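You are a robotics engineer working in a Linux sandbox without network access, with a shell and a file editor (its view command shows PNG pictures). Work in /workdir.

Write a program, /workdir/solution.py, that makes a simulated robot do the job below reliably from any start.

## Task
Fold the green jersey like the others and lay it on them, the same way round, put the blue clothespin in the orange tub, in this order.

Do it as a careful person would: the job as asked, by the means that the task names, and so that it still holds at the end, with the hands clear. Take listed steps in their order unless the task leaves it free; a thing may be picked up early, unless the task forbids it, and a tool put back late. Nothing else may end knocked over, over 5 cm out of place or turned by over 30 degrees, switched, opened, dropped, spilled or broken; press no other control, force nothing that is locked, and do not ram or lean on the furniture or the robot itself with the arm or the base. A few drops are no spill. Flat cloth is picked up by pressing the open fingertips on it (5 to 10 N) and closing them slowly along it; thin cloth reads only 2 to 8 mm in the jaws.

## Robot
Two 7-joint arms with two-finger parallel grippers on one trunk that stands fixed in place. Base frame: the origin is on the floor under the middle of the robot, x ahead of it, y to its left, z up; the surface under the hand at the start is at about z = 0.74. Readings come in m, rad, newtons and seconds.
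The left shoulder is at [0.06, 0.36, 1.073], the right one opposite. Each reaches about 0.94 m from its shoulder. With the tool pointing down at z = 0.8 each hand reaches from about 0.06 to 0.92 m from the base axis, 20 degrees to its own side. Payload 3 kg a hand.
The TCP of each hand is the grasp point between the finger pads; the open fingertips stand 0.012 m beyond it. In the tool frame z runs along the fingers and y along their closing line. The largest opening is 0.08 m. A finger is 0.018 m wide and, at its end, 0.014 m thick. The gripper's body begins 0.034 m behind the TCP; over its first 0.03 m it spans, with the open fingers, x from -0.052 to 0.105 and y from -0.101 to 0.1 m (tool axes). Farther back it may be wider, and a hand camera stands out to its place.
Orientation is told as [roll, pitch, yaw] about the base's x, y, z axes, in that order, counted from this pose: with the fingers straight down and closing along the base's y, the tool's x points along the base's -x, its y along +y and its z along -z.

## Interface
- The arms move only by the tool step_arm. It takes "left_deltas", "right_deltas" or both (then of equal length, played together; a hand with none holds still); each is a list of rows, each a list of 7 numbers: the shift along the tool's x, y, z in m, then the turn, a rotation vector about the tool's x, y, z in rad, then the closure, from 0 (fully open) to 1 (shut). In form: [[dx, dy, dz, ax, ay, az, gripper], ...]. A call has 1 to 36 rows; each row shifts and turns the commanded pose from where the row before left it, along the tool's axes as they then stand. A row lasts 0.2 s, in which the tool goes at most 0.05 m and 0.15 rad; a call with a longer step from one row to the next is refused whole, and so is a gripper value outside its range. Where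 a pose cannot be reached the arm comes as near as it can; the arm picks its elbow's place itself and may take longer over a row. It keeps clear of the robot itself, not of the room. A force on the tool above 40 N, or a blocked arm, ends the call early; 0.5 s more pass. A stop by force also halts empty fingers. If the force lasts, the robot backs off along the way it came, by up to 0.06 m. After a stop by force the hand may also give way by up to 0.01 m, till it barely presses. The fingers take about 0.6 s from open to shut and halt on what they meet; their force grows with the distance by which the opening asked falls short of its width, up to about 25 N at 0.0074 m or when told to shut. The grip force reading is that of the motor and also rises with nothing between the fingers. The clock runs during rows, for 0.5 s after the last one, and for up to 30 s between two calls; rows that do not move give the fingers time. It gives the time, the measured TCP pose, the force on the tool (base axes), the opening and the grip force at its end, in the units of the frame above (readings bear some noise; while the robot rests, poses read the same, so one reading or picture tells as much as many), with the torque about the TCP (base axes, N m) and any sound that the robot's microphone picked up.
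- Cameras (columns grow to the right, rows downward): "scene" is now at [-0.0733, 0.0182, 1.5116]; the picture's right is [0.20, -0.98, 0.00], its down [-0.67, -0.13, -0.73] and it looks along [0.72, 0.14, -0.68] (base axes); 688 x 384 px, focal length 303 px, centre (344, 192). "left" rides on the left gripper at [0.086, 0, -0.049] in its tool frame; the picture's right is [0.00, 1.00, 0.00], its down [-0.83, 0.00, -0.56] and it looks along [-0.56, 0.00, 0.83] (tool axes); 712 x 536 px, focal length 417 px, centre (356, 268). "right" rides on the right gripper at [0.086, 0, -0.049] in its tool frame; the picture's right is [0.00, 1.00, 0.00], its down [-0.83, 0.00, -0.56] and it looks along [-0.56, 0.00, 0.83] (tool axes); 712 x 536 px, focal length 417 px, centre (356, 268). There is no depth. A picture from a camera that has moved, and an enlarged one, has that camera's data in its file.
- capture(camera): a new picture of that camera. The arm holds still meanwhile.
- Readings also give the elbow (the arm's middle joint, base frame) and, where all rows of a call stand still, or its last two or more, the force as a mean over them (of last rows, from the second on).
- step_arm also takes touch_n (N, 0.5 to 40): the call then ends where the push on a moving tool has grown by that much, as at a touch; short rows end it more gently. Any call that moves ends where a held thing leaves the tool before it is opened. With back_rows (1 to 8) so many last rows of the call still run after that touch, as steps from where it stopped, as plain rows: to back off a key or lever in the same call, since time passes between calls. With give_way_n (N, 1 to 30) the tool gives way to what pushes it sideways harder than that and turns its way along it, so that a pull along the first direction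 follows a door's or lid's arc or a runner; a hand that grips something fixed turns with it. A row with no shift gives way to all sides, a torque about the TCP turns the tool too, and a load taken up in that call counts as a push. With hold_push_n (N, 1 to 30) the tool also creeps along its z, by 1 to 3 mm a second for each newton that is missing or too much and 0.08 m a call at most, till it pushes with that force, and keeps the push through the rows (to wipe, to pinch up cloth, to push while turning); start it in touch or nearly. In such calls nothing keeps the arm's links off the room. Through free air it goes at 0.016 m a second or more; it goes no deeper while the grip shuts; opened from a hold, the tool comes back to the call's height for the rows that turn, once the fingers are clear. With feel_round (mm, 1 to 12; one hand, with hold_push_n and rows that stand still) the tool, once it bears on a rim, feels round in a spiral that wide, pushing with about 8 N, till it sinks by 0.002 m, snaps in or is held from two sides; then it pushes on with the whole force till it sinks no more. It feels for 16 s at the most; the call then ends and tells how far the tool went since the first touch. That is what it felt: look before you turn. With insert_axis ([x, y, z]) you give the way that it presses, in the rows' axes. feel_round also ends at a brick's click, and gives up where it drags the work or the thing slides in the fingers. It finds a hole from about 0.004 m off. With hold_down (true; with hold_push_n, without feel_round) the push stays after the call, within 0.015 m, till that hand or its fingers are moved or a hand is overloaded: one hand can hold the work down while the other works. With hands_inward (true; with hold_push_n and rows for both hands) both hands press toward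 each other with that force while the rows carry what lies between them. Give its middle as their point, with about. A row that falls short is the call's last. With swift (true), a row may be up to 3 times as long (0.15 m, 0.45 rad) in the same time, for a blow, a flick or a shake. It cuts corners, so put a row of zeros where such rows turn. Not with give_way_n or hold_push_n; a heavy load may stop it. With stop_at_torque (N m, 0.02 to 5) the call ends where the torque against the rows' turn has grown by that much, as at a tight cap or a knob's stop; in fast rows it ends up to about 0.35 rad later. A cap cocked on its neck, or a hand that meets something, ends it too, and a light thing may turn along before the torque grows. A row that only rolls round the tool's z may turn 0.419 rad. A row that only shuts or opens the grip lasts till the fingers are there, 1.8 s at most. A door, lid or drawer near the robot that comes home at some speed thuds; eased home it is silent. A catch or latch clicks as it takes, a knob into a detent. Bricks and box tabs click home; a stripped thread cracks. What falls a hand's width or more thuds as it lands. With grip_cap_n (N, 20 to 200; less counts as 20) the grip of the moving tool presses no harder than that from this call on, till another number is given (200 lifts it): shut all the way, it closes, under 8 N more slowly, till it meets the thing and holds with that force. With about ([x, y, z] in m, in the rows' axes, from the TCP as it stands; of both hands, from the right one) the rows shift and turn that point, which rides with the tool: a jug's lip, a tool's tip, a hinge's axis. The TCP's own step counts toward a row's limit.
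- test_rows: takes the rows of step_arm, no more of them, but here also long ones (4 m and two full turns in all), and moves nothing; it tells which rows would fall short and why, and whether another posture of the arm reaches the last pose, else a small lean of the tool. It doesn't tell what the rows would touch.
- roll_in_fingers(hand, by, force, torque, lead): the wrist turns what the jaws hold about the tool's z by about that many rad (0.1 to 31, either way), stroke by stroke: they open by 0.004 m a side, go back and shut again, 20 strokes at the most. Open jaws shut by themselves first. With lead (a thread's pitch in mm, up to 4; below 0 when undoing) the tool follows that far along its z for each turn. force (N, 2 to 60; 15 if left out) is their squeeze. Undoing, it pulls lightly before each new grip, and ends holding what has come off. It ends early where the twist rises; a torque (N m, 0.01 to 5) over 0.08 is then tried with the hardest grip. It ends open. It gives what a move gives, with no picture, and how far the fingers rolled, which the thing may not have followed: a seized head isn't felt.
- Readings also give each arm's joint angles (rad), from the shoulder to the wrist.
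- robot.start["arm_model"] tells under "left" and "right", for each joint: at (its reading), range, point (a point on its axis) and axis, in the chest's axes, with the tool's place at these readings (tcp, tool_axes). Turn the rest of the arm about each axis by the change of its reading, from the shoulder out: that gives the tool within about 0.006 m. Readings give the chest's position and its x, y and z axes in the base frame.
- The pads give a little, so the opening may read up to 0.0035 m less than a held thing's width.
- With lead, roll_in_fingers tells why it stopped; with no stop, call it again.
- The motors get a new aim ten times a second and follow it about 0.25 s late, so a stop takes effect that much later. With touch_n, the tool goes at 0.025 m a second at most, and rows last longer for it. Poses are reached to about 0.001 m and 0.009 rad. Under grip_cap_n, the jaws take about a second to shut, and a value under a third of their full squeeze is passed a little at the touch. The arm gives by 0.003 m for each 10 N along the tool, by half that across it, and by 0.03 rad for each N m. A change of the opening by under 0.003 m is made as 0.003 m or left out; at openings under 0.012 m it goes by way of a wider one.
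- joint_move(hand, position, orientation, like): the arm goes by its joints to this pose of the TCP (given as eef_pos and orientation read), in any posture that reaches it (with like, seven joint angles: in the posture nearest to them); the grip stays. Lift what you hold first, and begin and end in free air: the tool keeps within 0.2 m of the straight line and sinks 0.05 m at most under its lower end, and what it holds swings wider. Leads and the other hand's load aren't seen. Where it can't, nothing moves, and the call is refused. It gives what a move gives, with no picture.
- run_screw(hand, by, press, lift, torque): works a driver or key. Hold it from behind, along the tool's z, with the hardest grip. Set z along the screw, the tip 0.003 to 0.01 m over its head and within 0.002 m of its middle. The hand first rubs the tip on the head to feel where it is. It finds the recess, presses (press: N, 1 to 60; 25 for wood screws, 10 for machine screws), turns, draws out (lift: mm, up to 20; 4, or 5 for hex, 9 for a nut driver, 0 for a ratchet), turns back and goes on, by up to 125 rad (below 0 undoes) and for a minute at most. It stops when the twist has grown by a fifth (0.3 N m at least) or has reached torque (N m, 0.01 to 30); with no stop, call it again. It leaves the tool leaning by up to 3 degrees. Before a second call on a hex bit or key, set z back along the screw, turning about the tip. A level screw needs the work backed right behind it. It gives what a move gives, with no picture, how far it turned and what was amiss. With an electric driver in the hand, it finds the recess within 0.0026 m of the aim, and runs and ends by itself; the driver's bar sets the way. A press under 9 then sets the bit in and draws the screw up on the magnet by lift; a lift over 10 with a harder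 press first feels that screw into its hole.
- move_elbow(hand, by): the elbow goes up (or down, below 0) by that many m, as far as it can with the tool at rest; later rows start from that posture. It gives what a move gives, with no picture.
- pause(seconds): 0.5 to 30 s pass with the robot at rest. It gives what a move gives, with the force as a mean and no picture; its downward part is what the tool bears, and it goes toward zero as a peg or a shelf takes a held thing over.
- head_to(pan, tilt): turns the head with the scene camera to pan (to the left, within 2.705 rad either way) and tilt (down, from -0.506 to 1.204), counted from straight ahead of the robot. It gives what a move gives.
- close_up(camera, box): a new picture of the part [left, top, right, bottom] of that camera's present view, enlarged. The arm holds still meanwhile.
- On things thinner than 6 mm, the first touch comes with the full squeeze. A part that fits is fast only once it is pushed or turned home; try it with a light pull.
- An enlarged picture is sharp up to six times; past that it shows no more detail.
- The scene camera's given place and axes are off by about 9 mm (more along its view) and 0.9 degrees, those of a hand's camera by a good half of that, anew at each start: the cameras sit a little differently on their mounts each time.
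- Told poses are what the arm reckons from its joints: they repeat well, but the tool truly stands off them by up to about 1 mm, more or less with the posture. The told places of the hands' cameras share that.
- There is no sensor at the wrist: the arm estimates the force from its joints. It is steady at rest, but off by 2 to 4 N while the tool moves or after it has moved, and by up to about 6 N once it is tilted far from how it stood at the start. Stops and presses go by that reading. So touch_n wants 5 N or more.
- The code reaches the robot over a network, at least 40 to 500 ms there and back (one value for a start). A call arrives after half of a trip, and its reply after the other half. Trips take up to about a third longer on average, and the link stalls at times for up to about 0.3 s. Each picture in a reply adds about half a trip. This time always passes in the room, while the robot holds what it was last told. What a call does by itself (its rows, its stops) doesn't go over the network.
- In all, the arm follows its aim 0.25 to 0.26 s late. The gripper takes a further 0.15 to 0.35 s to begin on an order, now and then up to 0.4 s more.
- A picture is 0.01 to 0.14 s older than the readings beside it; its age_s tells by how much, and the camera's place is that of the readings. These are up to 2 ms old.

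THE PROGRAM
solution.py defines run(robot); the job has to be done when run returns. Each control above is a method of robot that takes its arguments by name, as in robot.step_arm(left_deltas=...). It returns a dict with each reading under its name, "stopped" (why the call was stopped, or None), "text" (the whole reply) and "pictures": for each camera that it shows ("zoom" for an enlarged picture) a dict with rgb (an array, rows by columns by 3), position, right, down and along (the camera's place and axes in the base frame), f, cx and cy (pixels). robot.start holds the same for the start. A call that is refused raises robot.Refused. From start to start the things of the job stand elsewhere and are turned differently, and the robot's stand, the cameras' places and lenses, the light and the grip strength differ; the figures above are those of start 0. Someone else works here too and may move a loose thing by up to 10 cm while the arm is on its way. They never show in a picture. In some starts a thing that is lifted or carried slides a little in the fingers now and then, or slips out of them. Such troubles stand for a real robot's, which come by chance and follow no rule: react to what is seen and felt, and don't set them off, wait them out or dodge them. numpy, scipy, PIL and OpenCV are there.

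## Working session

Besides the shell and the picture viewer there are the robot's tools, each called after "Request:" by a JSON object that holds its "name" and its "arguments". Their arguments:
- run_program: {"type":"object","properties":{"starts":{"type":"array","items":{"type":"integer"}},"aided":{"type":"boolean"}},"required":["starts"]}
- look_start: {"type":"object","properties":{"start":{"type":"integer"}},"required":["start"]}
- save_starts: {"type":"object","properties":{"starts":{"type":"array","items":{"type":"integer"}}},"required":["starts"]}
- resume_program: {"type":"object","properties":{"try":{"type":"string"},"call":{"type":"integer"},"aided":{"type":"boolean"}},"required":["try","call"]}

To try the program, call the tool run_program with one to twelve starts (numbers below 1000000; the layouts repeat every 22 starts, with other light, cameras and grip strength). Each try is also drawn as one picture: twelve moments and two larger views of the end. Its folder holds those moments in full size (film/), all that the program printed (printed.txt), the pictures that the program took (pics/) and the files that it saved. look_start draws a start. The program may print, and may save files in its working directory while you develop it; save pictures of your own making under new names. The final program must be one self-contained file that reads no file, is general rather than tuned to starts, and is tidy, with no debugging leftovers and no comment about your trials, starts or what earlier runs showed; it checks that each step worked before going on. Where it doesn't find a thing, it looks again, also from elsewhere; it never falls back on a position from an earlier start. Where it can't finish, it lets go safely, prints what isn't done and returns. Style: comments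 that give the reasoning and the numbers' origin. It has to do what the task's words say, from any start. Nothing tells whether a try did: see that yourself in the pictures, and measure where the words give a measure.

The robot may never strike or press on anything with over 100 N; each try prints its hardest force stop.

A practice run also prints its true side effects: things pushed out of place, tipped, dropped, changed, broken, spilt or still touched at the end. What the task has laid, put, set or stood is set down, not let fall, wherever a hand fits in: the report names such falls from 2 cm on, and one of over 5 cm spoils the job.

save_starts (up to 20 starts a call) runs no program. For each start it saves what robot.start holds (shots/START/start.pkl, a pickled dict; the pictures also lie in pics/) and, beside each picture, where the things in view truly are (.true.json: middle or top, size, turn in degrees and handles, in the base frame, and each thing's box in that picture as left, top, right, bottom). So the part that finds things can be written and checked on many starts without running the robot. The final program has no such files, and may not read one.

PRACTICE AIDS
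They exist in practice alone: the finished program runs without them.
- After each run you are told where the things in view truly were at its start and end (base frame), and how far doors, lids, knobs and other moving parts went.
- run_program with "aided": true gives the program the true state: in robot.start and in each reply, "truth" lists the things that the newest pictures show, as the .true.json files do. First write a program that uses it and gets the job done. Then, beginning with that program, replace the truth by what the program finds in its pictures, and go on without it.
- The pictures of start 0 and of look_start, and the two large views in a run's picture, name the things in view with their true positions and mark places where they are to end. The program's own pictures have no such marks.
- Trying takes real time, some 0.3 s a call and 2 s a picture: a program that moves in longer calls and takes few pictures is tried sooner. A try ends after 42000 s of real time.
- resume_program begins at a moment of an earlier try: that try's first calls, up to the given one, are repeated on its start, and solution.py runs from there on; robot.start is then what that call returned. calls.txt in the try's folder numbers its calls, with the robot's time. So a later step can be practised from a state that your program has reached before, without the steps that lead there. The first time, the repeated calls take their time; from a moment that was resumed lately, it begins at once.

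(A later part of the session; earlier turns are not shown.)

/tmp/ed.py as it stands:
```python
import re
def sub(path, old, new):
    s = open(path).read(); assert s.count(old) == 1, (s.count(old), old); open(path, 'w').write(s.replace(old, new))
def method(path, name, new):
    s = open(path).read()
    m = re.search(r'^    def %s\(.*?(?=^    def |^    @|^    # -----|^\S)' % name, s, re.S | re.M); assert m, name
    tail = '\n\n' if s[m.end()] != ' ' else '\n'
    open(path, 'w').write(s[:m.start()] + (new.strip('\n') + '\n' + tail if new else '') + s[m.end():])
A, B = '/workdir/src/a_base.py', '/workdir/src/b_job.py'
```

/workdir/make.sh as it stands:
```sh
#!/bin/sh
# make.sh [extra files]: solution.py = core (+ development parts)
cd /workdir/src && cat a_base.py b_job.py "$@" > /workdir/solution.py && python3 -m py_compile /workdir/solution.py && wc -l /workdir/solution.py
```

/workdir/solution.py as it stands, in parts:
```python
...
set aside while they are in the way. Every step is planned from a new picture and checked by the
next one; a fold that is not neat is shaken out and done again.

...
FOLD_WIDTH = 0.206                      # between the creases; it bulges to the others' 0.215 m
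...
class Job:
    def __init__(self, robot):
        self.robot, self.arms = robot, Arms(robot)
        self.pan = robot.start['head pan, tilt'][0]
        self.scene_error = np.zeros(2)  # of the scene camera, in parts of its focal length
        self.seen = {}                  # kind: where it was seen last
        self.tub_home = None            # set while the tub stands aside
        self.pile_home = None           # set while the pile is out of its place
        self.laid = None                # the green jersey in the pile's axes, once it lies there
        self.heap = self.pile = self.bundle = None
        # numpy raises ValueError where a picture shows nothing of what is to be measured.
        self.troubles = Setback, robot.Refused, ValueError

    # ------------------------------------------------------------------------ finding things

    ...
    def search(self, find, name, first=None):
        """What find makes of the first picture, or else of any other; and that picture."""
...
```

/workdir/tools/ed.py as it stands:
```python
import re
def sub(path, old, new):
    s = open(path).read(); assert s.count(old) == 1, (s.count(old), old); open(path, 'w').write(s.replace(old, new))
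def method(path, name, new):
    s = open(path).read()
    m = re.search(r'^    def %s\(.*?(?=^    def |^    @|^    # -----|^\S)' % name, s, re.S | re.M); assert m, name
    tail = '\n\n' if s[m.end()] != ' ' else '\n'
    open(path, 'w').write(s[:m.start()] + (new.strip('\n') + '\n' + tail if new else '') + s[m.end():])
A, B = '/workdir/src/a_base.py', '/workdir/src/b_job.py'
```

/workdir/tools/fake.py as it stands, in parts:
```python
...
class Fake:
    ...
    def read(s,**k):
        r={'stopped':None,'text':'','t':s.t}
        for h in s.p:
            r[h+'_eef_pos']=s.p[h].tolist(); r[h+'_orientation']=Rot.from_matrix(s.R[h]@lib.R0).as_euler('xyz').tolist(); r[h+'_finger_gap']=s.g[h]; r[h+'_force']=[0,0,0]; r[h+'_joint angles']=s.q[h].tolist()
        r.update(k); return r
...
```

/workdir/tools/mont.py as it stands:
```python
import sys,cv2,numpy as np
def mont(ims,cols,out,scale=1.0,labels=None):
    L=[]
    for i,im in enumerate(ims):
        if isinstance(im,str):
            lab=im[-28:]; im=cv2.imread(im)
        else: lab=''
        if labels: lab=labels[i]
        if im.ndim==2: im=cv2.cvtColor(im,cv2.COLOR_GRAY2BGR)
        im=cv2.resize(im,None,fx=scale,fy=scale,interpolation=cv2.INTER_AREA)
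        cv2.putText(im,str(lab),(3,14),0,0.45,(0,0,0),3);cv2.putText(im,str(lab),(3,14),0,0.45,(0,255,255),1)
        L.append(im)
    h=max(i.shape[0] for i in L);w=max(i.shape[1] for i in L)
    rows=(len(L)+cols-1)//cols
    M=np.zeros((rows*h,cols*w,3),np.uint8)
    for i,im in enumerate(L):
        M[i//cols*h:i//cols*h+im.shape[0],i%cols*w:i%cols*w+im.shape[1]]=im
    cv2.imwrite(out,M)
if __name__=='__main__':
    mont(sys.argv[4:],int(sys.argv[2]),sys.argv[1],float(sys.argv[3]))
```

View /workdir/view/a.png

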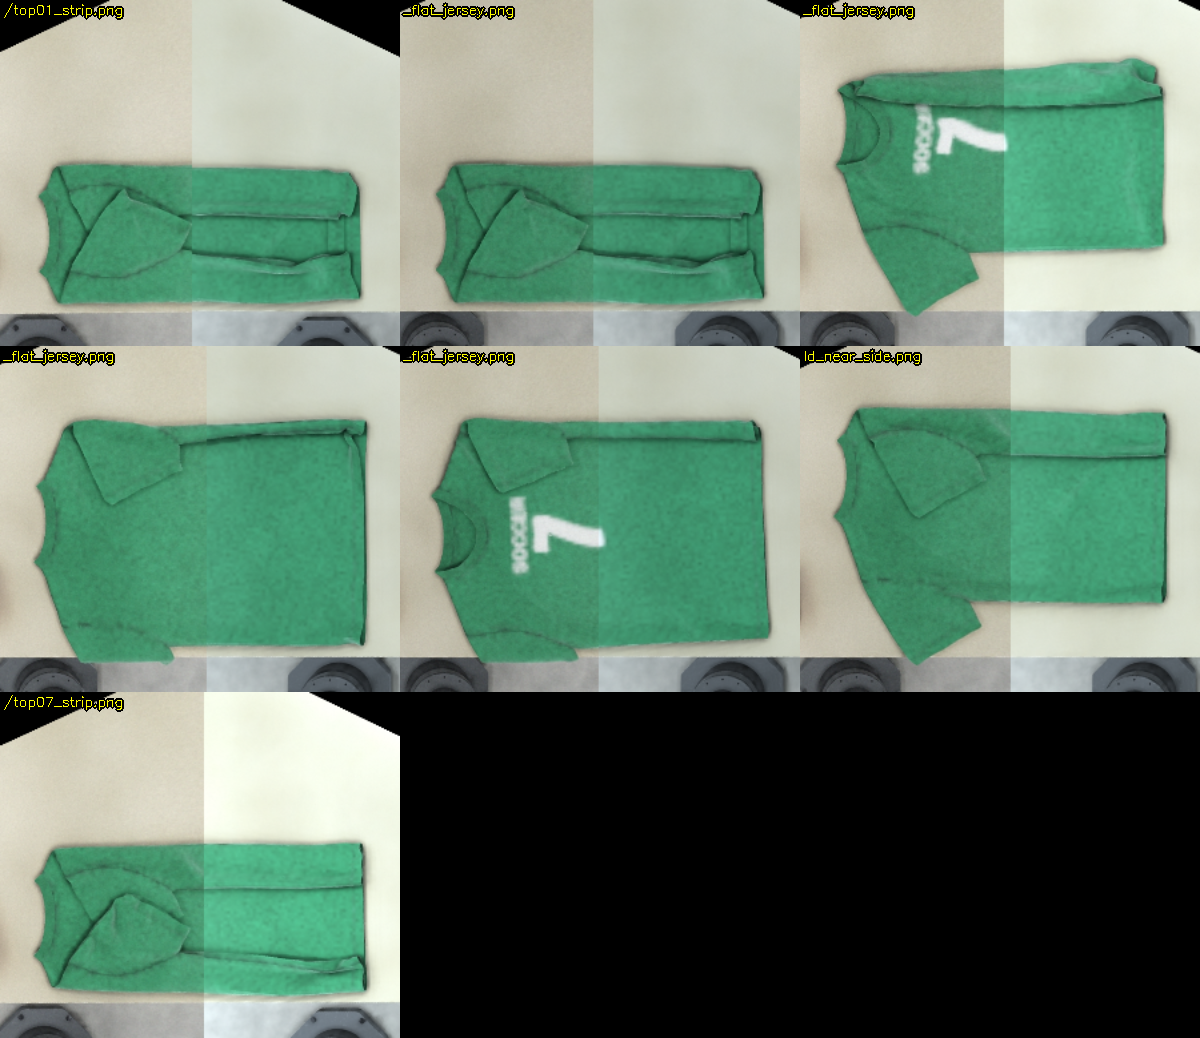

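```bash
cd /workdir; python3 - <<'E'
exec(open('/workdir/tools/ed.py').read())
sub(A,"next one; a fold that is not neat is shaken out and done again.","next one; a fold that is not neat is opened and done again.")
sub(B,'''        self.heap = self.pile = self.bundle = None
''','''        self.heap = self.pile = self.bundle = None
        self.front = self.ends = None   # x of the table's front edge; y of its right and left end
        self.hem = None                 # y at which the jersey's hem is laid
        self.attempt, self.width = 1, FOLD_WIDTH
''')
E
./make.sh; python3 -m pyflakes solution.py 2>&1 | head; python3 - <<'E'
import ast,re
s=open('/workdir/solution.py').read()
names=[n.name for n in ast.walk(ast.parse(s)) if isinstance(n,(ast.FunctionDef,ast.ClassDef))]+re.findall(r'\b[A-Z][A-Z_]{2,}\b',s)
print([n for n in set(names) if len(re.findall(r'\b'+n+r'\b',s))<2])
print([l for l in s.split('\n') if re.search(r'trial|\bruns? (showed|\d)|start \d|debug|open\(',l)])
E
python3 tools/fake.py 0 13 | grep -v parked | cut -c1-200 | head -5; cp -r src src_032; md5sum solution.py
```

```text
1615 /workdir/solution.py
python3.13: No module named pyflakes
['WARP_INVERSE_MAP', 'INTER_LINEAR', 'MORPH_ELLIPSE']
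[]
== 0 t 323 hem -0.098 front 0.509 ends [-0.59  0.69] pile [ 0.794 -0.264] 21 tub off 0.005 pin [-0.011 -0.002]
== 13 t 373 hem -0.340 front 0.509 ends [-1.09  0.18] pile [ 0.848 -0.757] -37 tub off 0.005 pin [-0.011  0.002]
f7bd49ed7ee1a1d67fb3f61a2ffef3ce  solution.py
```

Request:
{"name": "run_program", "arguments": {"starts": [418,420,422,424,425,427,429,431,432,434,436,438]}}

```text
start 418: the program ran to its end; ended at 348 s after 168 calls; force stops 0; side effects: none; picture: runs/032_start418/film.png
truly, at the start (base frame, m): green soccer jersey middle [0.737, 0.064, 0.766], its own corners (two of the hem, then the upper outer ends) [[0.693, 0.024, 0.746], [0.702, 0.076, 0.742], [0.757, 0.036, 0.741], [0.686, 0.201, 0.747]], the middle of its top edge [0.761, 0.114, 0.742], 20% lying open; blue clothespin middle [0.827, 0.355, 0.748], turned -49.0 degrees; pin tub top [0.6, 0.336, 0.744], turned -81.0 degrees; orange tub middle [0.6, 0.336, 0.76], turned -81.0 degrees; yellow clothespin middle [0.623, 0.339, 0.752], turned -85.0 degrees; folded red soccer jersey middle [0.786, -0.261, 0.771], turned -69.0 degrees; folded blue soccer jersey middle [0.799, -0.26, 0.75], turned -72.0 degrees
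truly, at the end (base frame, m): green soccer jersey middle [0.79, -0.256, 0.793], its own corners (two of the hem, then the upper outer ends) [[0.895, -0.188, 0.778], [0.911, -0.255, 0.79], [0.819, -0.296, 0.791], [0.771, -0.174, 0.791]], the middle of its top edge [0.894, -0.217, 0.791], 27% lying open; blue clothespin middle [0.589, 0.338, 0.752], turned -81.0 degrees; pin tub top [0.597, 0.34, 0.744], turned -81.0 degrees; orange tub middle [0.597, 0.34, 0.76], turned -81.0 degrees; yellow clothespin middle [0.632, 0.345, 0.752], turned -80.0 degrees

start 420: the program ran to its end; ended at 275 s after 128 calls; force stops 0; side effects: pin tub was pushed out of place; picture: runs/032_start420/film.png
truly, at the start (base frame, m): green soccer jersey middle [0.737, -0.136, 0.766], its own corners (two of the hem, then the upper outer ends) [[0.693, -0.176, 0.746], [0.702, -0.124, 0.742], [0.757, -0.164, 0.741], [0.686, 0.001, 0.747]], the middle of its top edge [0.761, -0.086, 0.742], 20% lying open; blue clothespin middle [0.818, 0.231, 0.748], turned -79.0 degrees; pin tub top [0.678, 0.254, 0.744], turned -80.0 degrees; folded red soccer jersey middle [0.774, -0.419, 0.771], turned -111.0 degrees; orange tub middle [0.678, 0.254, 0.76], turned -80.0 degrees; yellow clothespin middle [0.7, 0.258, 0.752], turned -84.0 degrees; folded blue soccer jersey middle [0.781, -0.427, 0.75], turned -114.0 degrees
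truly, at the end (base frame, m): green soccer jersey middle [0.624, 0.045, 0.753], its own corners (two of the hem, then the upper outer ends) [[0.667, -0.064, 0.744], [0.591, -0.081, 0.756], [0.558, 0.044, 0.749], [0.59, 0.028, 0.767]], the middle of its top edge [0.634, -0.063, 0.758], 28% lying open; blue clothespin middle [0.81, 0.386, 0.748], turned -79.0 degrees; pin tub top [0.599, 0.416, 0.744], turned -80.0 degrees; folded red soccer jersey middle [0.774, -0.419, 0.771], turned -111.0 degrees; folded blue soccer jersey middle [0.781, -0.427, 0.75], turned -114.0 degrees
Attempt 1 at the fold: the right hand fell short of its aim.
Attempt 2 at the fold: the left hand fell short of its aim.
Attempt 3 at the fold: the left hand fell short of its aim.
Attempt 4 at the fold: the left hand fell short of its aim.
Attempt 5 at the fold: the left hand fell short of its aim.
Attempt 6 at the fold: the left hand fell short of its aim.
Not done: fold the jersey and lay it on the pile (the jersey did not come out neat).
Not done: put the tub back (the left hand fell short of its aim).
Not done: the jersey, and the clothespin, which comes after it.
Not done: clear the hands (the left hand fell short of its aim).

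start 422: the program ran to its end; ended at 366 s after 176 calls; force stops 0; side effects: none; picture: runs/032_start422/film.png
truly, at the start (base frame, m): green soccer jersey middle [0.737, -0.036, 0.766], its own corners (two of the hem, then the upper outer ends) [[0.693, -0.076, 0.746], [0.702, -0.024, 0.742], [0.757, -0.064, 0.741], [0.686, 0.101, 0.747]], the middle of its top edge [0.761, 0.014, 0.742], 20% lying open; blue clothespin middle [0.843, 0.287, 0.748], turned -110.0 degrees; pin tub top [0.668, 0.29, 0.744], turned -75.0 degrees; orange tub middle [0.668, 0.29, 0.76], turned -75.0 degrees; yellow clothespin middle [0.69, 0.296, 0.752], turned -79.0 degrees
truly, at the end (base frame, m): green soccer jersey middle [0.754, -0.363, 0.794], its own corners (two of the hem, then the upper outer ends) [[0.858, -0.311, 0.784], [0.88, -0.391, 0.796], [0.744, -0.366, 0.786], [0.779, -0.405, 0.799]], the middle of its top edge [0.861, -0.344, 0.788], 26% lying open; blue clothespin middle [0.659, 0.283, 0.752], turned 106.0 degrees; pin tub top [0.669, 0.289, 0.744], turned -74.0 degrees; orange tub middle [0.669, 0.289, 0.76], turned -74.0 degrees

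start 424: the program ran to its end; ended at 240 s after 127 calls; force stops 0; side effects: pin tub was pushed out of place; picture: runs/032_start424/film.png
truly, at the start (base frame, m): green soccer jersey middle [0.737, -0.236, 0.766], its own corners (two of the hem, then the upper outer ends) [[0.693, -0.276, 0.746], [0.702, -0.224, 0.742], [0.757, -0.264, 0.741], [0.686, -0.099, 0.747]], the middle of its top edge [0.761, -0.186, 0.742], 20% lying open; blue clothespin middle [0.803, 0.177, 0.748], turned -107.0 degrees; pin tub top [0.603, 0.146, 0.744], turned -65.0 degrees; orange tub middle [0.603, 0.146, 0.76], turned -65.0 degrees; yellow clothespin middle [0.624, 0.155, 0.752], turned -69.0 degrees; folded red soccer jersey middle [0.726, -0.519, 0.771], turned -100.0 degrees; folded blue soccer jersey middle [0.734, -0.535, 0.75], turned -103.0 degrees
truly, at the end (base frame, m): green soccer jersey middle [0.626, 0.031, 0.753], its own corners (two of the hem, then the upper outer ends) [[0.66, -0.087, 0.757], [0.591, -0.087, 0.752], [0.56, 0.023, 0.749], [0.587, 0.016, 0.764]], the middle of its top edge [0.636, -0.081, 0.748], 28% lying open; blue clothespin middle [0.794, 0.338, 0.748], turned -106.0 degrees; pin tub top [0.606, 0.324, 0.744], turned -64.0 degrees; folded red soccer jersey middle [0.726, -0.519, 0.771], turned -100.0 degrees; folded blue soccer jersey middle [0.734, -0.535, 0.75], turned -103.0 degrees
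Attempt 1 at the fold: the right hand fell short of its aim.
Attempt 2 at the fold: the left hand fell short of its aim.
Attempt 3 at the fold: the left hand fell short of its aim.
Attempt 4 at the fold: the left hand fell short of its aim.
Attempt 5 at the fold: the left hand fell short of its aim.
Attempt 6 at the fold: the left hand fell short of its aim.
Not done: fold the jersey and lay it on the pile (the jersey did not come out neat).
Not done: put the tub back (the left hand fell short of its aim).
Not done: the jersey, and the clothespin, which comes after it.
Not done: clear the hands (the left hand fell short of its aim).

start 425: the program ran to its end; ended at 242 s after 128 calls; force stops 0; side effects: pin tub was pushed out of place; picture: runs/032_start425/film.png
truly, at the start (base frame, m): green soccer jersey middle [0.737, -0.136, 0.766], its own corners (two of the hem, then the upper outer ends) [[0.693, -0.176, 0.746], [0.702, -0.124, 0.742], [0.757, -0.164, 0.741], [0.686, 0.001, 0.747]], the middle of its top edge [0.761, -0.086, 0.742], 20% lying open; blue clothespin middle [0.747, 0.258, 0.748], turned -59.0 degrees; pin tub top [0.608, 0.244, 0.744], turned -117.0 degrees; orange tub middle [0.608, 0.244, 0.76], turned -117.0 degrees; yellow clothespin middle [0.629, 0.233, 0.752], turned -121.0 degrees; folded red soccer jersey middle [0.692, -0.508, 0.771], turned -77.0 degrees; folded blue soccer jersey middle [0.705, -0.507, 0.75], turned -80.0 degrees
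truly, at the end (base frame, m): green soccer jersey middle [0.619, 0.04, 0.753], its own corners (two of the hem, then the upper outer ends) [[0.653, -0.082, 0.757], [0.602, -0.075, 0.755], [0.579, 0.025, 0.749], [0.57, 0.029, 0.756]], the middle of its top edge [0.626, -0.066, 0.751], 26% lying open; blue clothespin middle [0.741, 0.373, 0.748], turned -62.0 degrees; pin tub top [0.606, 0.414, 0.744], turned -116.0 degrees; folded red soccer jersey middle [0.692, -0.508, 0.771], turned -77.0 degrees; folded blue soccer jersey middle [0.705, -0.507, 0.75], turned -80.0 degrees
Attempt 1 at the fold: the right hand fell short of its aim.
Attempt 2 at the fold: the left hand fell short of its aim.
Attempt 3 at the fold: the left hand fell short of its aim.
Attempt 4 at the fold: the left hand fell short of its aim.
Attempt 5 at the fold: the left hand fell short of its aim.
Attempt 6 at the fold: the left hand fell short of its aim.
Not done: fold the jersey and lay it on the pile (the jersey did not come out neat).
Not done: put the tub back (the left hand fell short of its aim).
Not done: the jersey, and the clothespin, which comes after it.
Not done: clear the hands (the left hand fell short of its aim).

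start 427: the program ran to its end; ended at 388 s after 170 calls; force stops 0; side effects: none; picture: runs/032_start427/film.png
truly, at the start (base frame, m): green soccer jersey middle [0.737, -0.136, 0.766], its own corners (two of the hem, then the upper outer ends) [[0.693, -0.176, 0.746], [0.702, -0.124, 0.742], [0.757, -0.164, 0.741], [0.686, 0.001, 0.747]], the middle of its top edge [0.761, -0.086, 0.742], 20% lying open; blue clothespin middle [0.777, 0.197, 0.748], turned -75.0 degrees; pin tub top [0.647, 0.216, 0.744], turned -106.0 degrees; orange tub middle [0.647, 0.216, 0.76], turned -106.0 degrees; yellow clothespin middle [0.669, 0.21, 0.752], turned -110.0 degrees; folded red soccer jersey middle [0.766, -0.417, 0.771], turned -74.0 degrees; folded blue soccer jersey middle [0.78, -0.415, 0.75], turned -76.0 degrees
truly, at the end (base frame, m): green soccer jersey middle [0.78, -0.418, 0.793], its own corners (two of the hem, then the upper outer ends) [[0.866, -0.338, 0.786], [0.898, -0.439, 0.784], [0.781, -0.416, 0.786], [0.829, -0.441, 0.792]], the middle of its top edge [0.889, -0.383, 0.772], 28% lying open; blue clothespin middle [0.635, 0.224, 0.752], turned 73.0 degrees; pin tub top [0.646, 0.218, 0.744], turned -107.0 degrees

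start 429: the program ran to its end; ended at 366 s after 175 calls; force stops 0; side effects: none; picture: runs/032_start429/film.png
truly, at the start (base frame, m): green soccer jersey middle [0.737, -0.036, 0.766], its own corners (two of the hem, then the upper outer ends) [[0.693, -0.076, 0.746], [0.702, -0.024, 0.742], [0.757, -0.064, 0.741], [0.686, 0.101, 0.747]], the middle of its top edge [0.761, 0.014, 0.742], 20% lying open; blue clothespin middle [0.819, 0.251, 0.748], turned -72.0 degrees; pin tub top [0.677, 0.35, 0.744], turned -62.0 degrees; orange tub middle [0.677, 0.35, 0.76], turned -62.0 degrees; yellow clothespin middle [0.697, 0.361, 0.752], turned -66.0 degrees
truly, at the end (base frame, m): green soccer jersey middle [0.839, -0.363, 0.793], its own corners (two of the hem, then the upper outer ends) [[0.968, -0.346, 0.791], [0.947, -0.422, 0.798], [0.829, -0.427, 0.79], [0.857, -0.319, 0.79]], the middle of its top edge [0.945, -0.393, 0.789], 27% lying open; blue clothespin middle [0.67, 0.353, 0.752], turned -61.0 degrees; pin tub top [0.678, 0.358, 0.744], turned -61.0 degrees; orange tub middle [0.678, 0.358, 0.76], turned -61.0 degrees; yellow clothespin middle [0.705, 0.374, 0.752], turned -59.0 degrees

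start 431: the program ran to its end; ended at 450 s after 179 calls; force stops 0; side effects: none; picture: runs/032_start431/film.png
truly, at the start (base frame, m): green soccer jersey middle [0.737, -0.436, 0.766], its own corners (two of the hem, then the upper outer ends) [[0.693, -0.476, 0.746], [0.702, -0.424, 0.742], [0.757, -0.464, 0.741], [0.686, -0.299, 0.747]], the middle of its top edge [0.761, -0.386, 0.742], 20% lying open; blue clothespin middle [0.722, -0.023, 0.748], turned -95.0 degrees; pin tub top [0.66, -0.169, 0.744], turned -82.0 degrees
truly, at the end (base frame, m): green soccer jersey middle [0.851, -0.756, 0.795], its own corners (two of the hem, then the upper outer ends) [[0.978, -0.77, 0.783], [0.938, -0.838, 0.786], [0.843, -0.761, 0.787], [0.894, -0.697, 0.79]], the middle of its top edge [0.95, -0.807, 0.787], 26% lying open; blue clothespin middle [0.652, -0.168, 0.752], turned 98.0 degrees; pin tub top [0.662, -0.169, 0.744], turned -81.0 degrees

start 432: the program ran to its end; ended at 1142 s after 560 calls; force stops 1, the hardest at 40 N; side effects: none; picture: runs/032_start432/film.png
truly, at the start (base frame, m): green soccer jersey middle [0.787, -0.186, 0.766], its own corners (two of the hem, then the upper outer ends) [[0.743, -0.226, 0.746], [0.752, -0.174, 0.742], [0.807, -0.214, 0.741], [0.736, -0.049, 0.747]], the middle of its top edge [0.811, -0.136, 0.742], 20% lying open; blue clothespin middle [0.828, 0.182, 0.748], turned -117.0 degrees; pin tub top [0.688, 0.09, 0.744], turned -125.0 degrees; orange tub middle [0.688, 0.09, 0.76], turned -125.0 degrees; yellow clothespin middle [0.706, 0.077, 0.752], turned -129.0 degrees
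truly, at the end (base frame, m): green soccer jersey middle [0.783, -0.606, 0.793], its own corners (two of the hem, then the upper outer ends) [[0.914, -0.589, 0.784], [0.881, -0.656, 0.79], [0.796, -0.663, 0.79], [0.816, -0.566, 0.79]], the middle of its top edge [0.887, -0.616, 0.791], 28% lying open; blue clothespin middle [0.684, 0.104, 0.752], turned -124.0 degrees; pin tub top [0.691, 0.094, 0.744], turned -124.0 degrees
Attempt 1 at the fold: a move was stopped: stopped in row 5 (right hand): the force on the tool passed its limit at 40 N (the readings are from after the stop); the commanded pose is now the measured one.
Attempt 2 at the fold: the right hand fell short of its aim.
Attempt 3 at the fold: cuff and hem corner are in the wrong hands.

start 434: the program ran to its end; ended at 129 s after 59 calls; force stops 0; side effects: none; picture: runs/032_start434/film.png
truly, at the start (base frame, m): green soccer jersey middle [0.737, -0.136, 0.766], its own corners (two of the hem, then the upper outer ends) [[0.693, -0.176, 0.746], [0.702, -0.124, 0.742], [0.757, -0.164, 0.741], [0.686, 0.001, 0.747]], the middle of its top edge [0.761, -0.086, 0.742], 20% lying open; blue clothespin middle [0.808, 0.142, 0.748], turned -93.0 degrees; pin tub top [0.624, 0.17, 0.744], turned -124.0 degrees; orange tub middle [0.624, 0.17, 0.76], turned -124.0 degrees; yellow clothespin middle [0.643, 0.157, 0.752], turned -128.0 degrees; folded red soccer jersey middle [0.75, -0.483, 0.771], turned -106.0 degrees; folded blue soccer jersey middle [0.757, -0.495, 0.75], turned -109.0 degrees
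truly, at the end (base frame, m): green soccer jersey middle [0.737, -0.136, 0.766], its own corners (two of the hem, then the upper outer ends) [[0.693, -0.176, 0.746], [0.702, -0.124, 0.742], [0.757, -0.164, 0.741], [0.686, 0.001, 0.747]], the middle of its top edge [0.761, -0.086, 0.742], 20% lying open; blue clothespin middle [0.808, 0.363, 0.748], turned -89.0 degrees; pin tub top [0.62, 0.172, 0.744], turned -125.0 degrees
Not done: make room (the blue clothespin was not seen clearly).
Not done: the jersey, and the clothespin, which comes after it.

start 436: the program ran to its end; ended at 415 s after 180 calls; force stops 0; side effects: none; picture: runs/032_start436/film.png
truly, at the start (base frame, m): green soccer jersey middle [0.737, -0.236, 0.766], its own corners (two of the hem, then the upper outer ends) [[0.693, -0.276, 0.746], [0.702, -0.224, 0.742], [0.757, -0.264, 0.741], [0.686, -0.099, 0.747]], the middle of its top edge [0.761, -0.186, 0.742], 20% lying open; blue clothespin middle [0.765, 0.176, 0.748], turned -65.0 degrees; pin tub top [0.618, 0.143, 0.744], turned -82.0 degrees; orange tub middle [0.618, 0.143, 0.76], turned -82.0 degrees; yellow clothespin middle [0.641, 0.146, 0.752], turned -86.0 degrees; folded red soccer jersey middle [0.692, -0.54, 0.771], turned -74.0 degrees; folded blue soccer jersey middle [0.706, -0.538, 0.75], turned -76.0 degrees
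truly, at the end (base frame, m): green soccer jersey middle [0.684, -0.559, 0.796], its own corners (two of the hem, then the upper outer ends) [[0.772, -0.474, 0.785], [0.757, -0.572, 0.787], [0.706, -0.635, 0.8], [0.696, -0.571, 0.806]], the middle of its top edge [0.785, -0.515, 0.802], 26% lying open; blue clothespin middle [0.607, 0.148, 0.752], turned -80.0 degrees; pin tub top [0.617, 0.152, 0.744], turned -81.0 degrees; folded red soccer jersey middle [0.696, -0.543, 0.771], turned -73.0 degrees

start 438: the program ran to its end; ended at 506 s after 249 calls; force stops 0; side effects: none; picture: runs/032_start438/film.png
truly, at the start (base frame, m): green soccer jersey middle [0.787, -0.286, 0.766], its own corners (two of the hem, then the upper outer ends) [[0.743, -0.326, 0.746], [0.752, -0.274, 0.742], [0.807, -0.314, 0.741], [0.736, -0.149, 0.747]], the middle of its top edge [0.811, -0.236, 0.742], 20% lying open; blue clothespin middle [0.799, 0.132, 0.748], turned -46.0 degrees; pin tub top [0.674, 0.028, 0.744], turned -70.0 degrees; orange tub middle [0.674, 0.028, 0.76], turned -70.0 degrees; yellow clothespin middle [0.696, 0.035, 0.752], turned -74.0 degrees
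truly, at the end (base frame, m): green soccer jersey middle [0.811, -0.712, 0.793], its own corners (two of the hem, then the upper outer ends) [[0.924, -0.695, 0.782], [0.91, -0.777, 0.784], [0.807, -0.717, 0.786], [0.832, -0.766, 0.795]], the middle of its top edge [0.921, -0.735, 0.775], 28% lying open; blue clothespin middle [0.667, 0.029, 0.752], turned -71.0 degrees; pin tub top [0.675, 0.034, 0.744], turned -72.0 degrees
Attempt 1 at the fold: the hanging corner could not be caught.
```

```bash
cd /workdir; for d in runs/032_start*; do echo "== $d $(tail -1 $d/calls.txt)"; cat $d/printed.txt | cut -c1-200; done
```

```text
== runs/032_start418 168 348.4 s step_arm
== runs/032_start420 128 275.1 s step_arm
Attempt 1 at the fold: the right hand fell short of its aim.
Attempt 2 at the fold: the left hand fell short of its aim.
Attempt 3 at the fold: the left hand fell short of its aim.
Attempt 4 at the fold: the left hand fell short of its aim.
Attempt 5 at the fold: the left hand fell short of its aim.
Attempt 6 at the fold: the left hand fell short of its aim.
Not done: fold the jersey and lay it on the pile (the jersey did not come out neat).
Not done: put the tub back (the left hand fell short of its aim).
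Not done: the jersey, and the clothespin, which comes after it.
Not done: clear the hands (the left hand fell short of its aim).
== runs/032_start422 176 365.5 s step_arm
== runs/032_start424 127 240.4 s step_arm
Attempt 1 at the fold: the right hand fell short of its aim.
Attempt 2 at the fold: the left hand fell short of its aim.
Attempt 3 at the fold: the left hand fell short of its aim.
Attempt 4 at the fold: the left hand fell short of its aim.
Attempt 5 at the fold: the left hand fell short of its aim.
Attempt 6 at the fold: the left hand fell short of its aim.
Not done: fold the jersey and lay it on the pile (the jersey did not come out neat).
Not done: put the tub back (the left hand fell short of its aim).
Not done: the jersey, and the clothespin, which comes after it.
Not done: clear the hands (the left hand fell short of its aim).
== runs/032_start425 128 242.3 s step_arm
Attempt 1 at the fold: the right hand fell short of its aim.
Attempt 2 at the fold: the left hand fell short of its aim.
Attempt 3 at the fold: the left hand fell short of its aim.
Attempt 4 at the fold: the left hand fell short of its aim.
Attempt 5 at the fold: the left hand fell short of its aim.
Attempt 6 at the fold: the left hand fell short of its aim.
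Not done: fold the jersey and lay it on the pile (the jersey did not come out neat).
Not done: put the tub back (the left hand fell short of its aim).
Not done: the jersey, and the clothespin, which comes after it.
Not done: clear the hands (the left hand fell short of its aim).
== runs/032_start427 170 388.3 s joint_move
== runs/032_start429 175 366.3 s step_arm
== runs/032_start431 179 450.2 s step_arm
== runs/032_start432 560 1142.1 s joint_move
Attempt 1 at the fold: a move was stopped: stopped in row 5 (right hand): the force on the tool passed its limit at 40 N (the readings are from after the stop); the commanded pose is now the measured 
Attempt 2 at the fold: the right hand fell short of its aim.
Attempt 3 at the fold: cuff and hem corner are in the wrong hands.
== runs/032_start434 59 129.1 s step_arm
Not done: make room (the blue clothespin was not seen clearly).
Not done: the jersey, and the clothespin, which comes after it.
== runs/032_start436 180 414.8 s step_arm
== runs/032_start438 249 505.4 s joint_move
Attempt 1 at the fold: the hanging corner could not be caught.
```

```bash
cd /workdir; for s in 420 424 425; do echo == $s; tail -45 runs/032_start$s/calls.txt | tr '\n' ';' ; echo; ls runs/032_start$s/pics | tail -6 | tr '\n' ' '; ls runs/032_start$s/film | tr '\n' ' '; ls runs/032_start$s; done; python3 tools/mont.py view/a.png 3 0.8 $(for s in 420 424 425; do ls runs/032_start$s/film/* | tail -3; done)
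```

```text
== 420
84 186.6 s step_arm;85 191.9 s step_arm;86 194.3 s step_arm;87 198.2 s step_arm;88 200.4 s step_arm;89 200.9 s capture;90 201.5 s capture;91 204.9 s step_arm;92 208.1 s step_arm;93 210.9 s step_arm;94 218.2 s step_arm;95 219.9 s step_arm;96 224.1 s step_arm;97 224.6 s capture;98 227.8 s step_arm;99 230.2 s step_arm;100 232.2 s step_arm;101 235.2 s step_arm;102 236.5 s step_arm;103 238.5 s step_arm;104 240.9 s step_arm;105 242.6 s step_arm;106 243.8 s step_arm;107 245.5 s step_arm;108 246.9 s step_arm;109 248.0 s step_arm;110 249.7 s step_arm;111 251.1 s step_arm;112 252.2 s step_arm;113 253.8 s step_arm;114 255.2 s step_arm;115 256.3 s step_arm;116 258.8 s step_arm;117 260.1 s step_arm;118 261.3 s step_arm;119 262.6 s step_arm;120 264.0 s step_arm;121 265.6 s step_arm;122 266.9 s step_arm;123 268.1 s step_arm;124 269.6 s step_arm;125 271.0 s step_arm;126 272.2 s step_arm;127 273.8 s step_arm;128 275.1 s step_arm;
114_left.json 114_left.png 115_right.json 115_right.png 124_right.json 124_right.png 00_0s.png 01_21s.png 02_39s.png 03_59s.png 04_75s.png 05_90s.png 06_111s.png 07_135s.png 08_165s.png 09_198s.png 10_237s.png 11_275s.png calls.txt
film
film.png
pics
printed.txt
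solution.py
== 424
83 156.6 s step_arm;84 164.2 s step_arm;85 169.1 s step_arm;86 171.1 s step_arm;87 174.5 s step_arm;88 177.1 s step_arm;89 177.2 s capture;90 177.3 s capture;91 180.2 s step_arm;92 182.6 s step_arm;93 185.1 s step_arm;94 196.6 s step_arm;95 198.2 s step_arm;96 202.5 s step_arm;97 202.6 s capture;98 205.3 s step_arm;99 207.2 s step_arm;100 208.9 s step_arm;101 211.4 s step_arm;102 213.3 s step_arm;103 215.7 s step_arm;104 217.8 s step_arm;105 218.6 s step_arm;106 219.8 s step_arm;107 220.8 s step_arm;108 221.6 s step_arm;109 222.8 s step_arm;110 223.8 s step_arm;111 224.5 s step_arm;112 225.7 s step_arm;113 226.7 s step_arm;114 227.5 s step_arm;115 228.8 s step_arm;116 229.8 s step_arm;117 230.6 s step_arm;118 231.6 s step_arm;119 232.9 s step_arm;120 233.9 s step_arm;121 234.9 s step_arm;122 235.7 s step_arm;123 236.7 s step_arm;124 237.7 s step_arm;125 238.5 s step_arm;126 239.5 s step_arm;127 240.4 s step_arm;
111_left.json 111_left.png 112_right.json 112_right.png 121_right.json 121_right.png 00_0s.png 01_21s.png 02_36s.png 03_53s.png 04_79s.png 05_88s.png 06_107s.png 07_128s.png 08_154s.png 09_185s.png 10_207s.png 11_240s.png calls.txt
film
film.png
pics
printed.txt
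solution.py
== 425
84 155.7 s step_arm;85 162.8 s step_arm;86 167.9 s step_arm;87 170.3 s step_arm;88 173.8 s step_arm;89 175.7 s step_arm;90 175.9 s capture;91 176.2 s capture;92 179.4 s step_arm;93 182.1 s step_arm;94 184.6 s step_arm;95 196.2 s step_arm;96 197.7 s step_arm;97 201.6 s step_arm;98 201.8 s capture;99 204.6 s step_arm;100 206.8 s step_arm;101 208.6 s step_arm;102 210.9 s step_arm;103 212.3 s step_arm;104 214.0 s step_arm;105 215.4 s step_arm;106 216.2 s step_arm;107 217.5 s step_arm;108 218.6 s step_arm;109 219.5 s step_arm;110 220.9 s step_arm;111 222.2 s step_arm;112 223.1 s step_arm;113 224.5 s step_arm;114 225.6 s step_arm;115 226.5 s step_arm;116 228.4 s step_arm;117 229.5 s step_arm;118 230.3 s step_arm;119 231.8 s step_arm;120 233.1 s step_arm;121 234.5 s step_arm;122 235.6 s step_arm;123 236.4 s step_arm;124 238.0 s step_arm;125 239.1 s step_arm;126 240.0 s step_arm;127 241.2 s step_arm;128 242.3 s step_arm;
112_left.json 112_left.png 113_right.json 113_right.png 122_right.json 122_right.png 00_0s.png 01_18s.png 02_29s.png 03_49s.png 04_73s.png 05_82s.png 06_96s.png 07_122s.png 08_148s.png 09_179s.png 10_207s.png 11_242s.png calls.txt
film
film.png
pics
printed.txt
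solution.py
```

View /workdir/view/a.png

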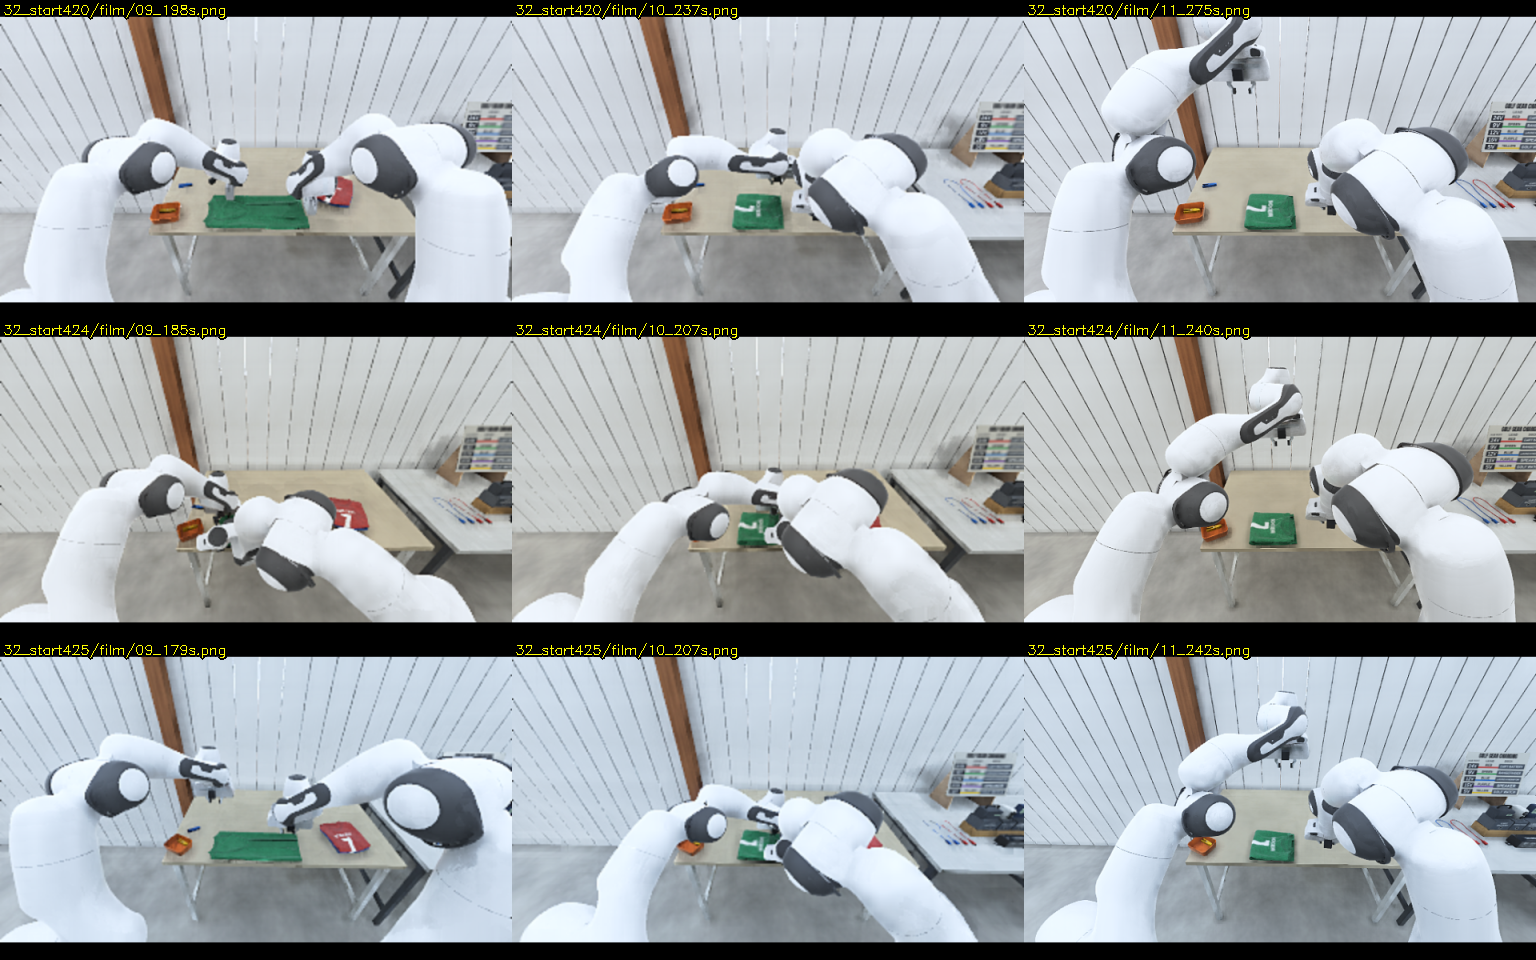

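```bash
cd /workdir; cat src/d_air.py src/p_dry.py src/p_arms.py; diff <(sed -n '/def take_shoulders/,/def hem_under/p' src_026/b_job.py) <(sed -n '/def take_shoulders/,/def hem_under/p' src/b_job.py); for s in 374 378 380 381 383 394; do echo $s; grep -h "fold_in_half\|hem_under" runs/026_start$s/log.txt | sed 's/F\[[^]]*\]//g; s/real [0-9]*//; s/gap [0-9.]*//g; s/| l .*| r/| r/' | grep "| r" | tail -5 | cut -c1-150; done; cat runs/032_start424/pics/121_right.json
```

```text
# dry round: everything but the cloth; the two-hand postures are played in the air
def _air(self):
    self.width = self.pile.size[0] - 0.006
    log('PLAN hem', self.hem, 'front', self.front, 'ends', np.array(self.ends), 'pile', self.pile, 'scene error', self.scene_error)
    pinch = Arms.pinch
    def stop(a, spots, *r): log('   tip', {h: (s[0].round(3), s[1].round()) for h, s in spots.items()}); raise Setback('dry')
    Arms.pinch = stop
    try: self.take_tip()
    except Setback: pass
    self.arms.rest()
Job.fold_and_lay = _air

def run(robot):
    spy = Spy(robot); J = Job(spy); A = J.arms; k = START // 22
    def long_rows(h, way):
        p, R, out = A.at(h), tool_axes(A.pose(h)), []
        for at, pose in way:
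            R2 = tool_axes(pose); out.append(np.r_[R.T @ (np.array(at) - p), Rotation.from_matrix(R.T @ R2).as_rotvec(), 0.2].tolist()); p, R = np.array(at), R2
        return out
    A.rest()
    xl, yl = [(0.775, -0.02), (0.795, -0.02), (0.74, -0.07)][k % 3]
    elbow = [0, 0, 0.15, -0.15][k // 3]
    twists = [(0, 45), (20, 70), (0, 30), (0, 30)][k // 3]
    A.move({'left': [To([xl - 0.03, yl + 0.02, 0.98], posture(-180))], 'right': [To([xl - 0.18, yl - 0.25, 0.93], posture(0))]})
    if elbow:
        with suppress(robot.Refused): A.readings = spy.move_elbow(hand='left', by=elbow)
    log('CASE', xl, yl, elbow, np.array(A.readings['left_elbow']))
    for twist in twists:
        L = next((p for p in [posture(-180 - twist, t, -twist) for t in range(0, 37, 3)] if in_reach('left', [xl, yl, TABLE], p)), None)
        if L is None: continue
        for name, R in (('30', posture(0, 30)), ('40', posture(0, 40)), ('30/+25', posture(25, 30)), ('40/+25', posture(25, 40)), ('30/-20', posture(-20, 30))):
            lo, hi, why = 0.10, 0.228, ''
            for _ in range(5):
                s = (lo + hi) / 2
                r = robot.test_rows(left_deltas=long_rows('left', [([xl, yl, 0.98], L), ([xl, yl, 0.98], L), ([xl, yl, 0.79], L), ([xl, yl, 0.755], L)]),
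                                    right_deltas=long_rows('right', [([xl - s, yl - 0.1, 0.87], R), ([xl - s, yl, 0.82], R), ([xl - s, yl, 0.79], R), ([xl - s, yl, 0.755], R)]))
                if 'short' in r['text'] and 'would' in r['text'] and 'row' in r['text'] and 'meet' in r['text']: lo, why = s, r['text']
                else: hi, ok = s, r['text']
            log('SEP', 'twist', twist, 'tilt', round(np.hypot(*L[1:])), 'right', name, 'min sep', round(hi, 3))
        log('TEXT', why[:300].replace('\n', ' '), '|||', ok[:200].replace('\n', ' '))

UP = 0.07
def run(robot):
    spy = Spy(robot); J = Job(spy); A = J.arms
    rows, at = A.rows, A.at
    def lifted(ways):
        A.at = at
        r, now = rows({h: [w if w.at is None else w._replace(at=np.add(w.at, [0, 0, UP])) for w in W] for h, W in ways.items()})
        A.at = low
        for g in now.values(): g[2] -= UP
        return r, now
    low = lambda h: at(h) - [0, 0, UP]
    A.rows, A.at = lifted, low
    A.holds = lambda h: A.asked[h] == 0
    A.gap = lambda h: max(0.006, A.readings[h + '_finger_gap'])
    jm = spy.joint_move
    spy.joint_move = lambda **k: jm(**dict(k, position=list(np.add(k['position'], [0, 0, UP]))))
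    front, hem, width, wander, yaw = CASES[CASE[START]]
    log('CASE', front, hem, width, wander, yaw)
    J.front, J.hem, J.width, J.attempt = front, hem, width, 1
    J.pile = Frame((0.79, -0.6), -10, np.array([0.205, 0.23]))
    A.rest(); A.picture = lambda *a: None
    st = Frame((front + 0.012 + 0.103, hem), 90); w = width / 2
    O = polyline([[w, 0], [w, .46], COLLAR, NECK, mirrored(COLLAR), [-w, .46], [-w, 0], [w, 0]], 0.002)
    J.cloth = lambda *a: (st.world(O), None)
    J.hem_under_hands = lambda s, e: (wander, e)
    J.locate_pile = lambda: J.side_view(J.pile)
    A.press = lambda h, f: A.at(h)[2]
    for step in range(2):
        try:
            if step == 0:
                y = max(hem + 0.1, front - 0.61) + 0.118
                b = Frame((st.origin[0] + wander * 0.7, y), -90 + yaw, np.array([width + 0.005, 0.235]))
                J.fold_in_half()
            else:
                J.side_view(b); J.fetch_pile(b)
                J.lay_on_pile(b, polyline([*b.corners(), b.corners()[0]], 0.002))
        except Setback:
            with suppress(Setback): A.move({h: [To(gap=0.04)] for h in HANDS}); A.part(); A.rest()
CASES = [(0.56, -0.24, 0.2, 0, 0), (0.56, -0.32, 0.2, 0.03, 0), (0.56, -0.32, 0.19, 0.03, -5), (0.57, -0.32, 0.2, 0.02, 5), (0.56, -0.32, 0.225, 0.03, 0), (0.56, -0.24, 0.19, -0.015, 0),
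         (0.51, -0.24, 0.19, 0, 0), (0.51, -0.34, 0.19, 0.03, -5), (0.51, -0.12, 0.19, 0.03, 0), (0.51, -0.24, 0.225, 0.03, 5), (0.50, -0.24, 0.18, 0, 0), (0.56, -0.24, 0.18, 0.0, -8)]
CASE = {13 + 22 * i: i for i in range(12)}
374
#98 fold_in_half/through    t 184.5 | r n15 [0.544, 0.099, 0.9053]   q[1.5, 0.6, -0.7, 2.0, -0.7, 0.4, -1.6]
#100 fold_in_half/through    t 187.3 | r n10 [0.5461, 0.0119, 0.7754]   q[1.4, 0.8, -0.7, 2.1, -0.7, 0.1, -1.5]
#101 fold_in_half/release    t 189.3 | r n5 [0.5461, -0.0434, 0.7829]   q[1.4, 0.8, -0.9, 2.2, -0.8, -0.1, -1.5]
#102 fold_and_lay/fold_in_half    t 190.8 | r n4 [0.5054, -0.1532, 0.8226]   q[1.0, 0.4, -0.6, 2.5, -0.6, 0.3, -1.9]
#104 fold_and_lay/fold_in_half    t 195.1 | r n5 [0.5969, -0.2103, 0.9999]   q[0.7, 0.1, -0.4, 2.1, 0.1, 0.9, -2.4]
378
#104 fold_in_half/through    t 192.4 | r n16 [0.5505, 0.0516, 0.9061]   q[1.5, 0.5, -0.8, 2.1, -0.8, 0.3, -1.5]
#106 fold_in_half/through    t 195.1 | r n10 [0.5498, -0.0373, 0.7755]   q[1.4, 0.8, -0.8, 2.2, -0.9, -0.1, -1.4]
#107 fold_in_half/release    t 197.1 | r n5 [0.5488, -0.0932, 0.7823]   q[1.5, 0.9, -1.0, 2.3, -0.9, -0.2, -1.4]
#108 fold_and_lay/fold_in_half    t 198.6 | r n4 [0.5094, -0.2028, 0.8223]   q[0.9, 0.3, -0.6, 2.5, -0.8, 0.2, -1.9]
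#110 fold_and_lay/fold_in_half    t 202.9 | r n5 [0.6019, -0.2613, 1.0004]   q[0.5, 0.1, -0.4, 2.1, 0.0, 0.9, -2.5]
380
#99 fold_in_half/through    t 235.4 | r n18 [0.5583, 0.0543, 0.905]   q[1.2, 0.5, -0.5, 2.1, -1.0, 0.4, -1.4]
#101 fold_in_half/through    t 239.2 | r n10 [0.5527, -0.0368, 0.7752]   q[1.2, 0.8, -0.7, 2.1, -1.2, 0.0, -1.1]
#102 fold_in_half/release    t 241.6 | r n5 [0.5511, -0.0919, 0.7831]   q[1.4, 0.9, -1.0, 2.2, -1.4, -0.2, -0.9]
#103 fold_and_lay/fold_in_half    t 244.2 | r n4 [0.5112, -0.2015, 0.8223]   q[0.8, 0.3, -0.5, 2.5, -0.8, 0.3, -1.9]
#105 fold_and_lay/fold_in_half    t 249.5 | r n5 [0.6093, -0.2598, 0.9994]   q[0.5, 0.1, -0.3, 2.1, 0.0, 0.9, -2.5]
381
#115 fold_in_half/through    t 229.6 | r n16 [0.5499, 0.056, 0.9042]   q[1.4, 0.5, -0.6, 2.1, -0.9, 0.4, -1.5]
#117 fold_in_half/through    t 233.6 | r n10 [0.5448, -0.0315, 0.7756]   q[1.4, 0.8, -0.8, 2.2, -1.0, -0.0, -1.3]
#118 fold_in_half/release    t 235.8 | r n5 [0.5452, -0.0864, 0.7832]   q[1.5, 0.9, -1.0, 2.2, -1.1, -0.2, -1.2]
#119 fold_and_lay/fold_in_half    t 237.7 | r n4 [0.5051, -0.1966, 0.823]   q[0.9, 0.3, -0.5, 2.5, -0.8, 0.3, -1.9]
#121 fold_and_lay/fold_in_half    t 241.7 | r n5 [0.5969, -0.2552, 1.0007]   q[0.5, 0.1, -0.3, 2.2, 0.0, 0.9, -2.5]
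383
#95 fold_in_half/through    t 205.8 | r n17 [0.5504, 0.0538, 0.9046]   q[1.4, 0.5, -0.7, 2.1, -0.9, 0.4, -1.5]
#97 fold_in_half/through    t 208.7 | r n10 [0.5466, -0.0306, 0.7752]   q[1.4, 0.8, -0.8, 2.2, -1.0, -0.0, -1.3]
#98 fold_in_half/release    t 210.8 | r n5 [0.5458, -0.086, 0.7827]   q[1.5, 0.9, -1.0, 2.3, -1.0, -0.2, -1.2]
#99 fold_and_lay/fold_in_half    t 212.2 | r n4 [0.5059, -0.1961, 0.8235]   q[0.9, 0.3, -0.5, 2.5, -0.8, 0.2, -1.9]
#101 fold_and_lay/fold_in_half    t 216.0 | r n5 [0.6031, -0.2551, 1.0]   q[0.5, 0.1, -0.3, 2.1, 0.0, 0.9, -2.5]
394
#102 fold_in_half/through    t 202.4 | r n22 [0.5955, 0.0952, 0.9047]   q[1.0, 0.6, -0.4, 1.9, -0.7, 0.1, -2.0]
#104 fold_in_half/through    t 206.0 | r n10 [0.585, -0.0033, 0.7751]   q[1.3, 0.8, -0.7, 2.0, -0.7, 0.0, -1.6]
#105 fold_in_half/release    t 208.0 | r n5 [0.583, -0.0585, 0.7823]   q[1.3, 0.8, -0.8, 2.2, -0.7, -0.1, -1.6]
#106 fold_and_lay/fold_in_half    t 209.4 | r n4 [0.5431, -0.1688, 0.823]   q[0.9, 0.4, -0.5, 2.4, -0.6, 0.3, -2.0]
#108 fold_and_lay/fold_in_half    t 213.8 | r n5 [0.6375, -0.2276, 0.9992]   q[0.5, 0.2, -0.3, 2.0, 0.1, 0.9, -2.4]
{"position": [0.5758, 0.0567, 0.9986], "right": [-0.0384, -0.9918, 0.1216], "down": [-0.9915, 0.0227, -0.1281], "along": [0.1243, -0.1255, -0.9842], "f": 416.9, "cx": 356.0, "cy": 268.0, "age_s": 0.039}
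```

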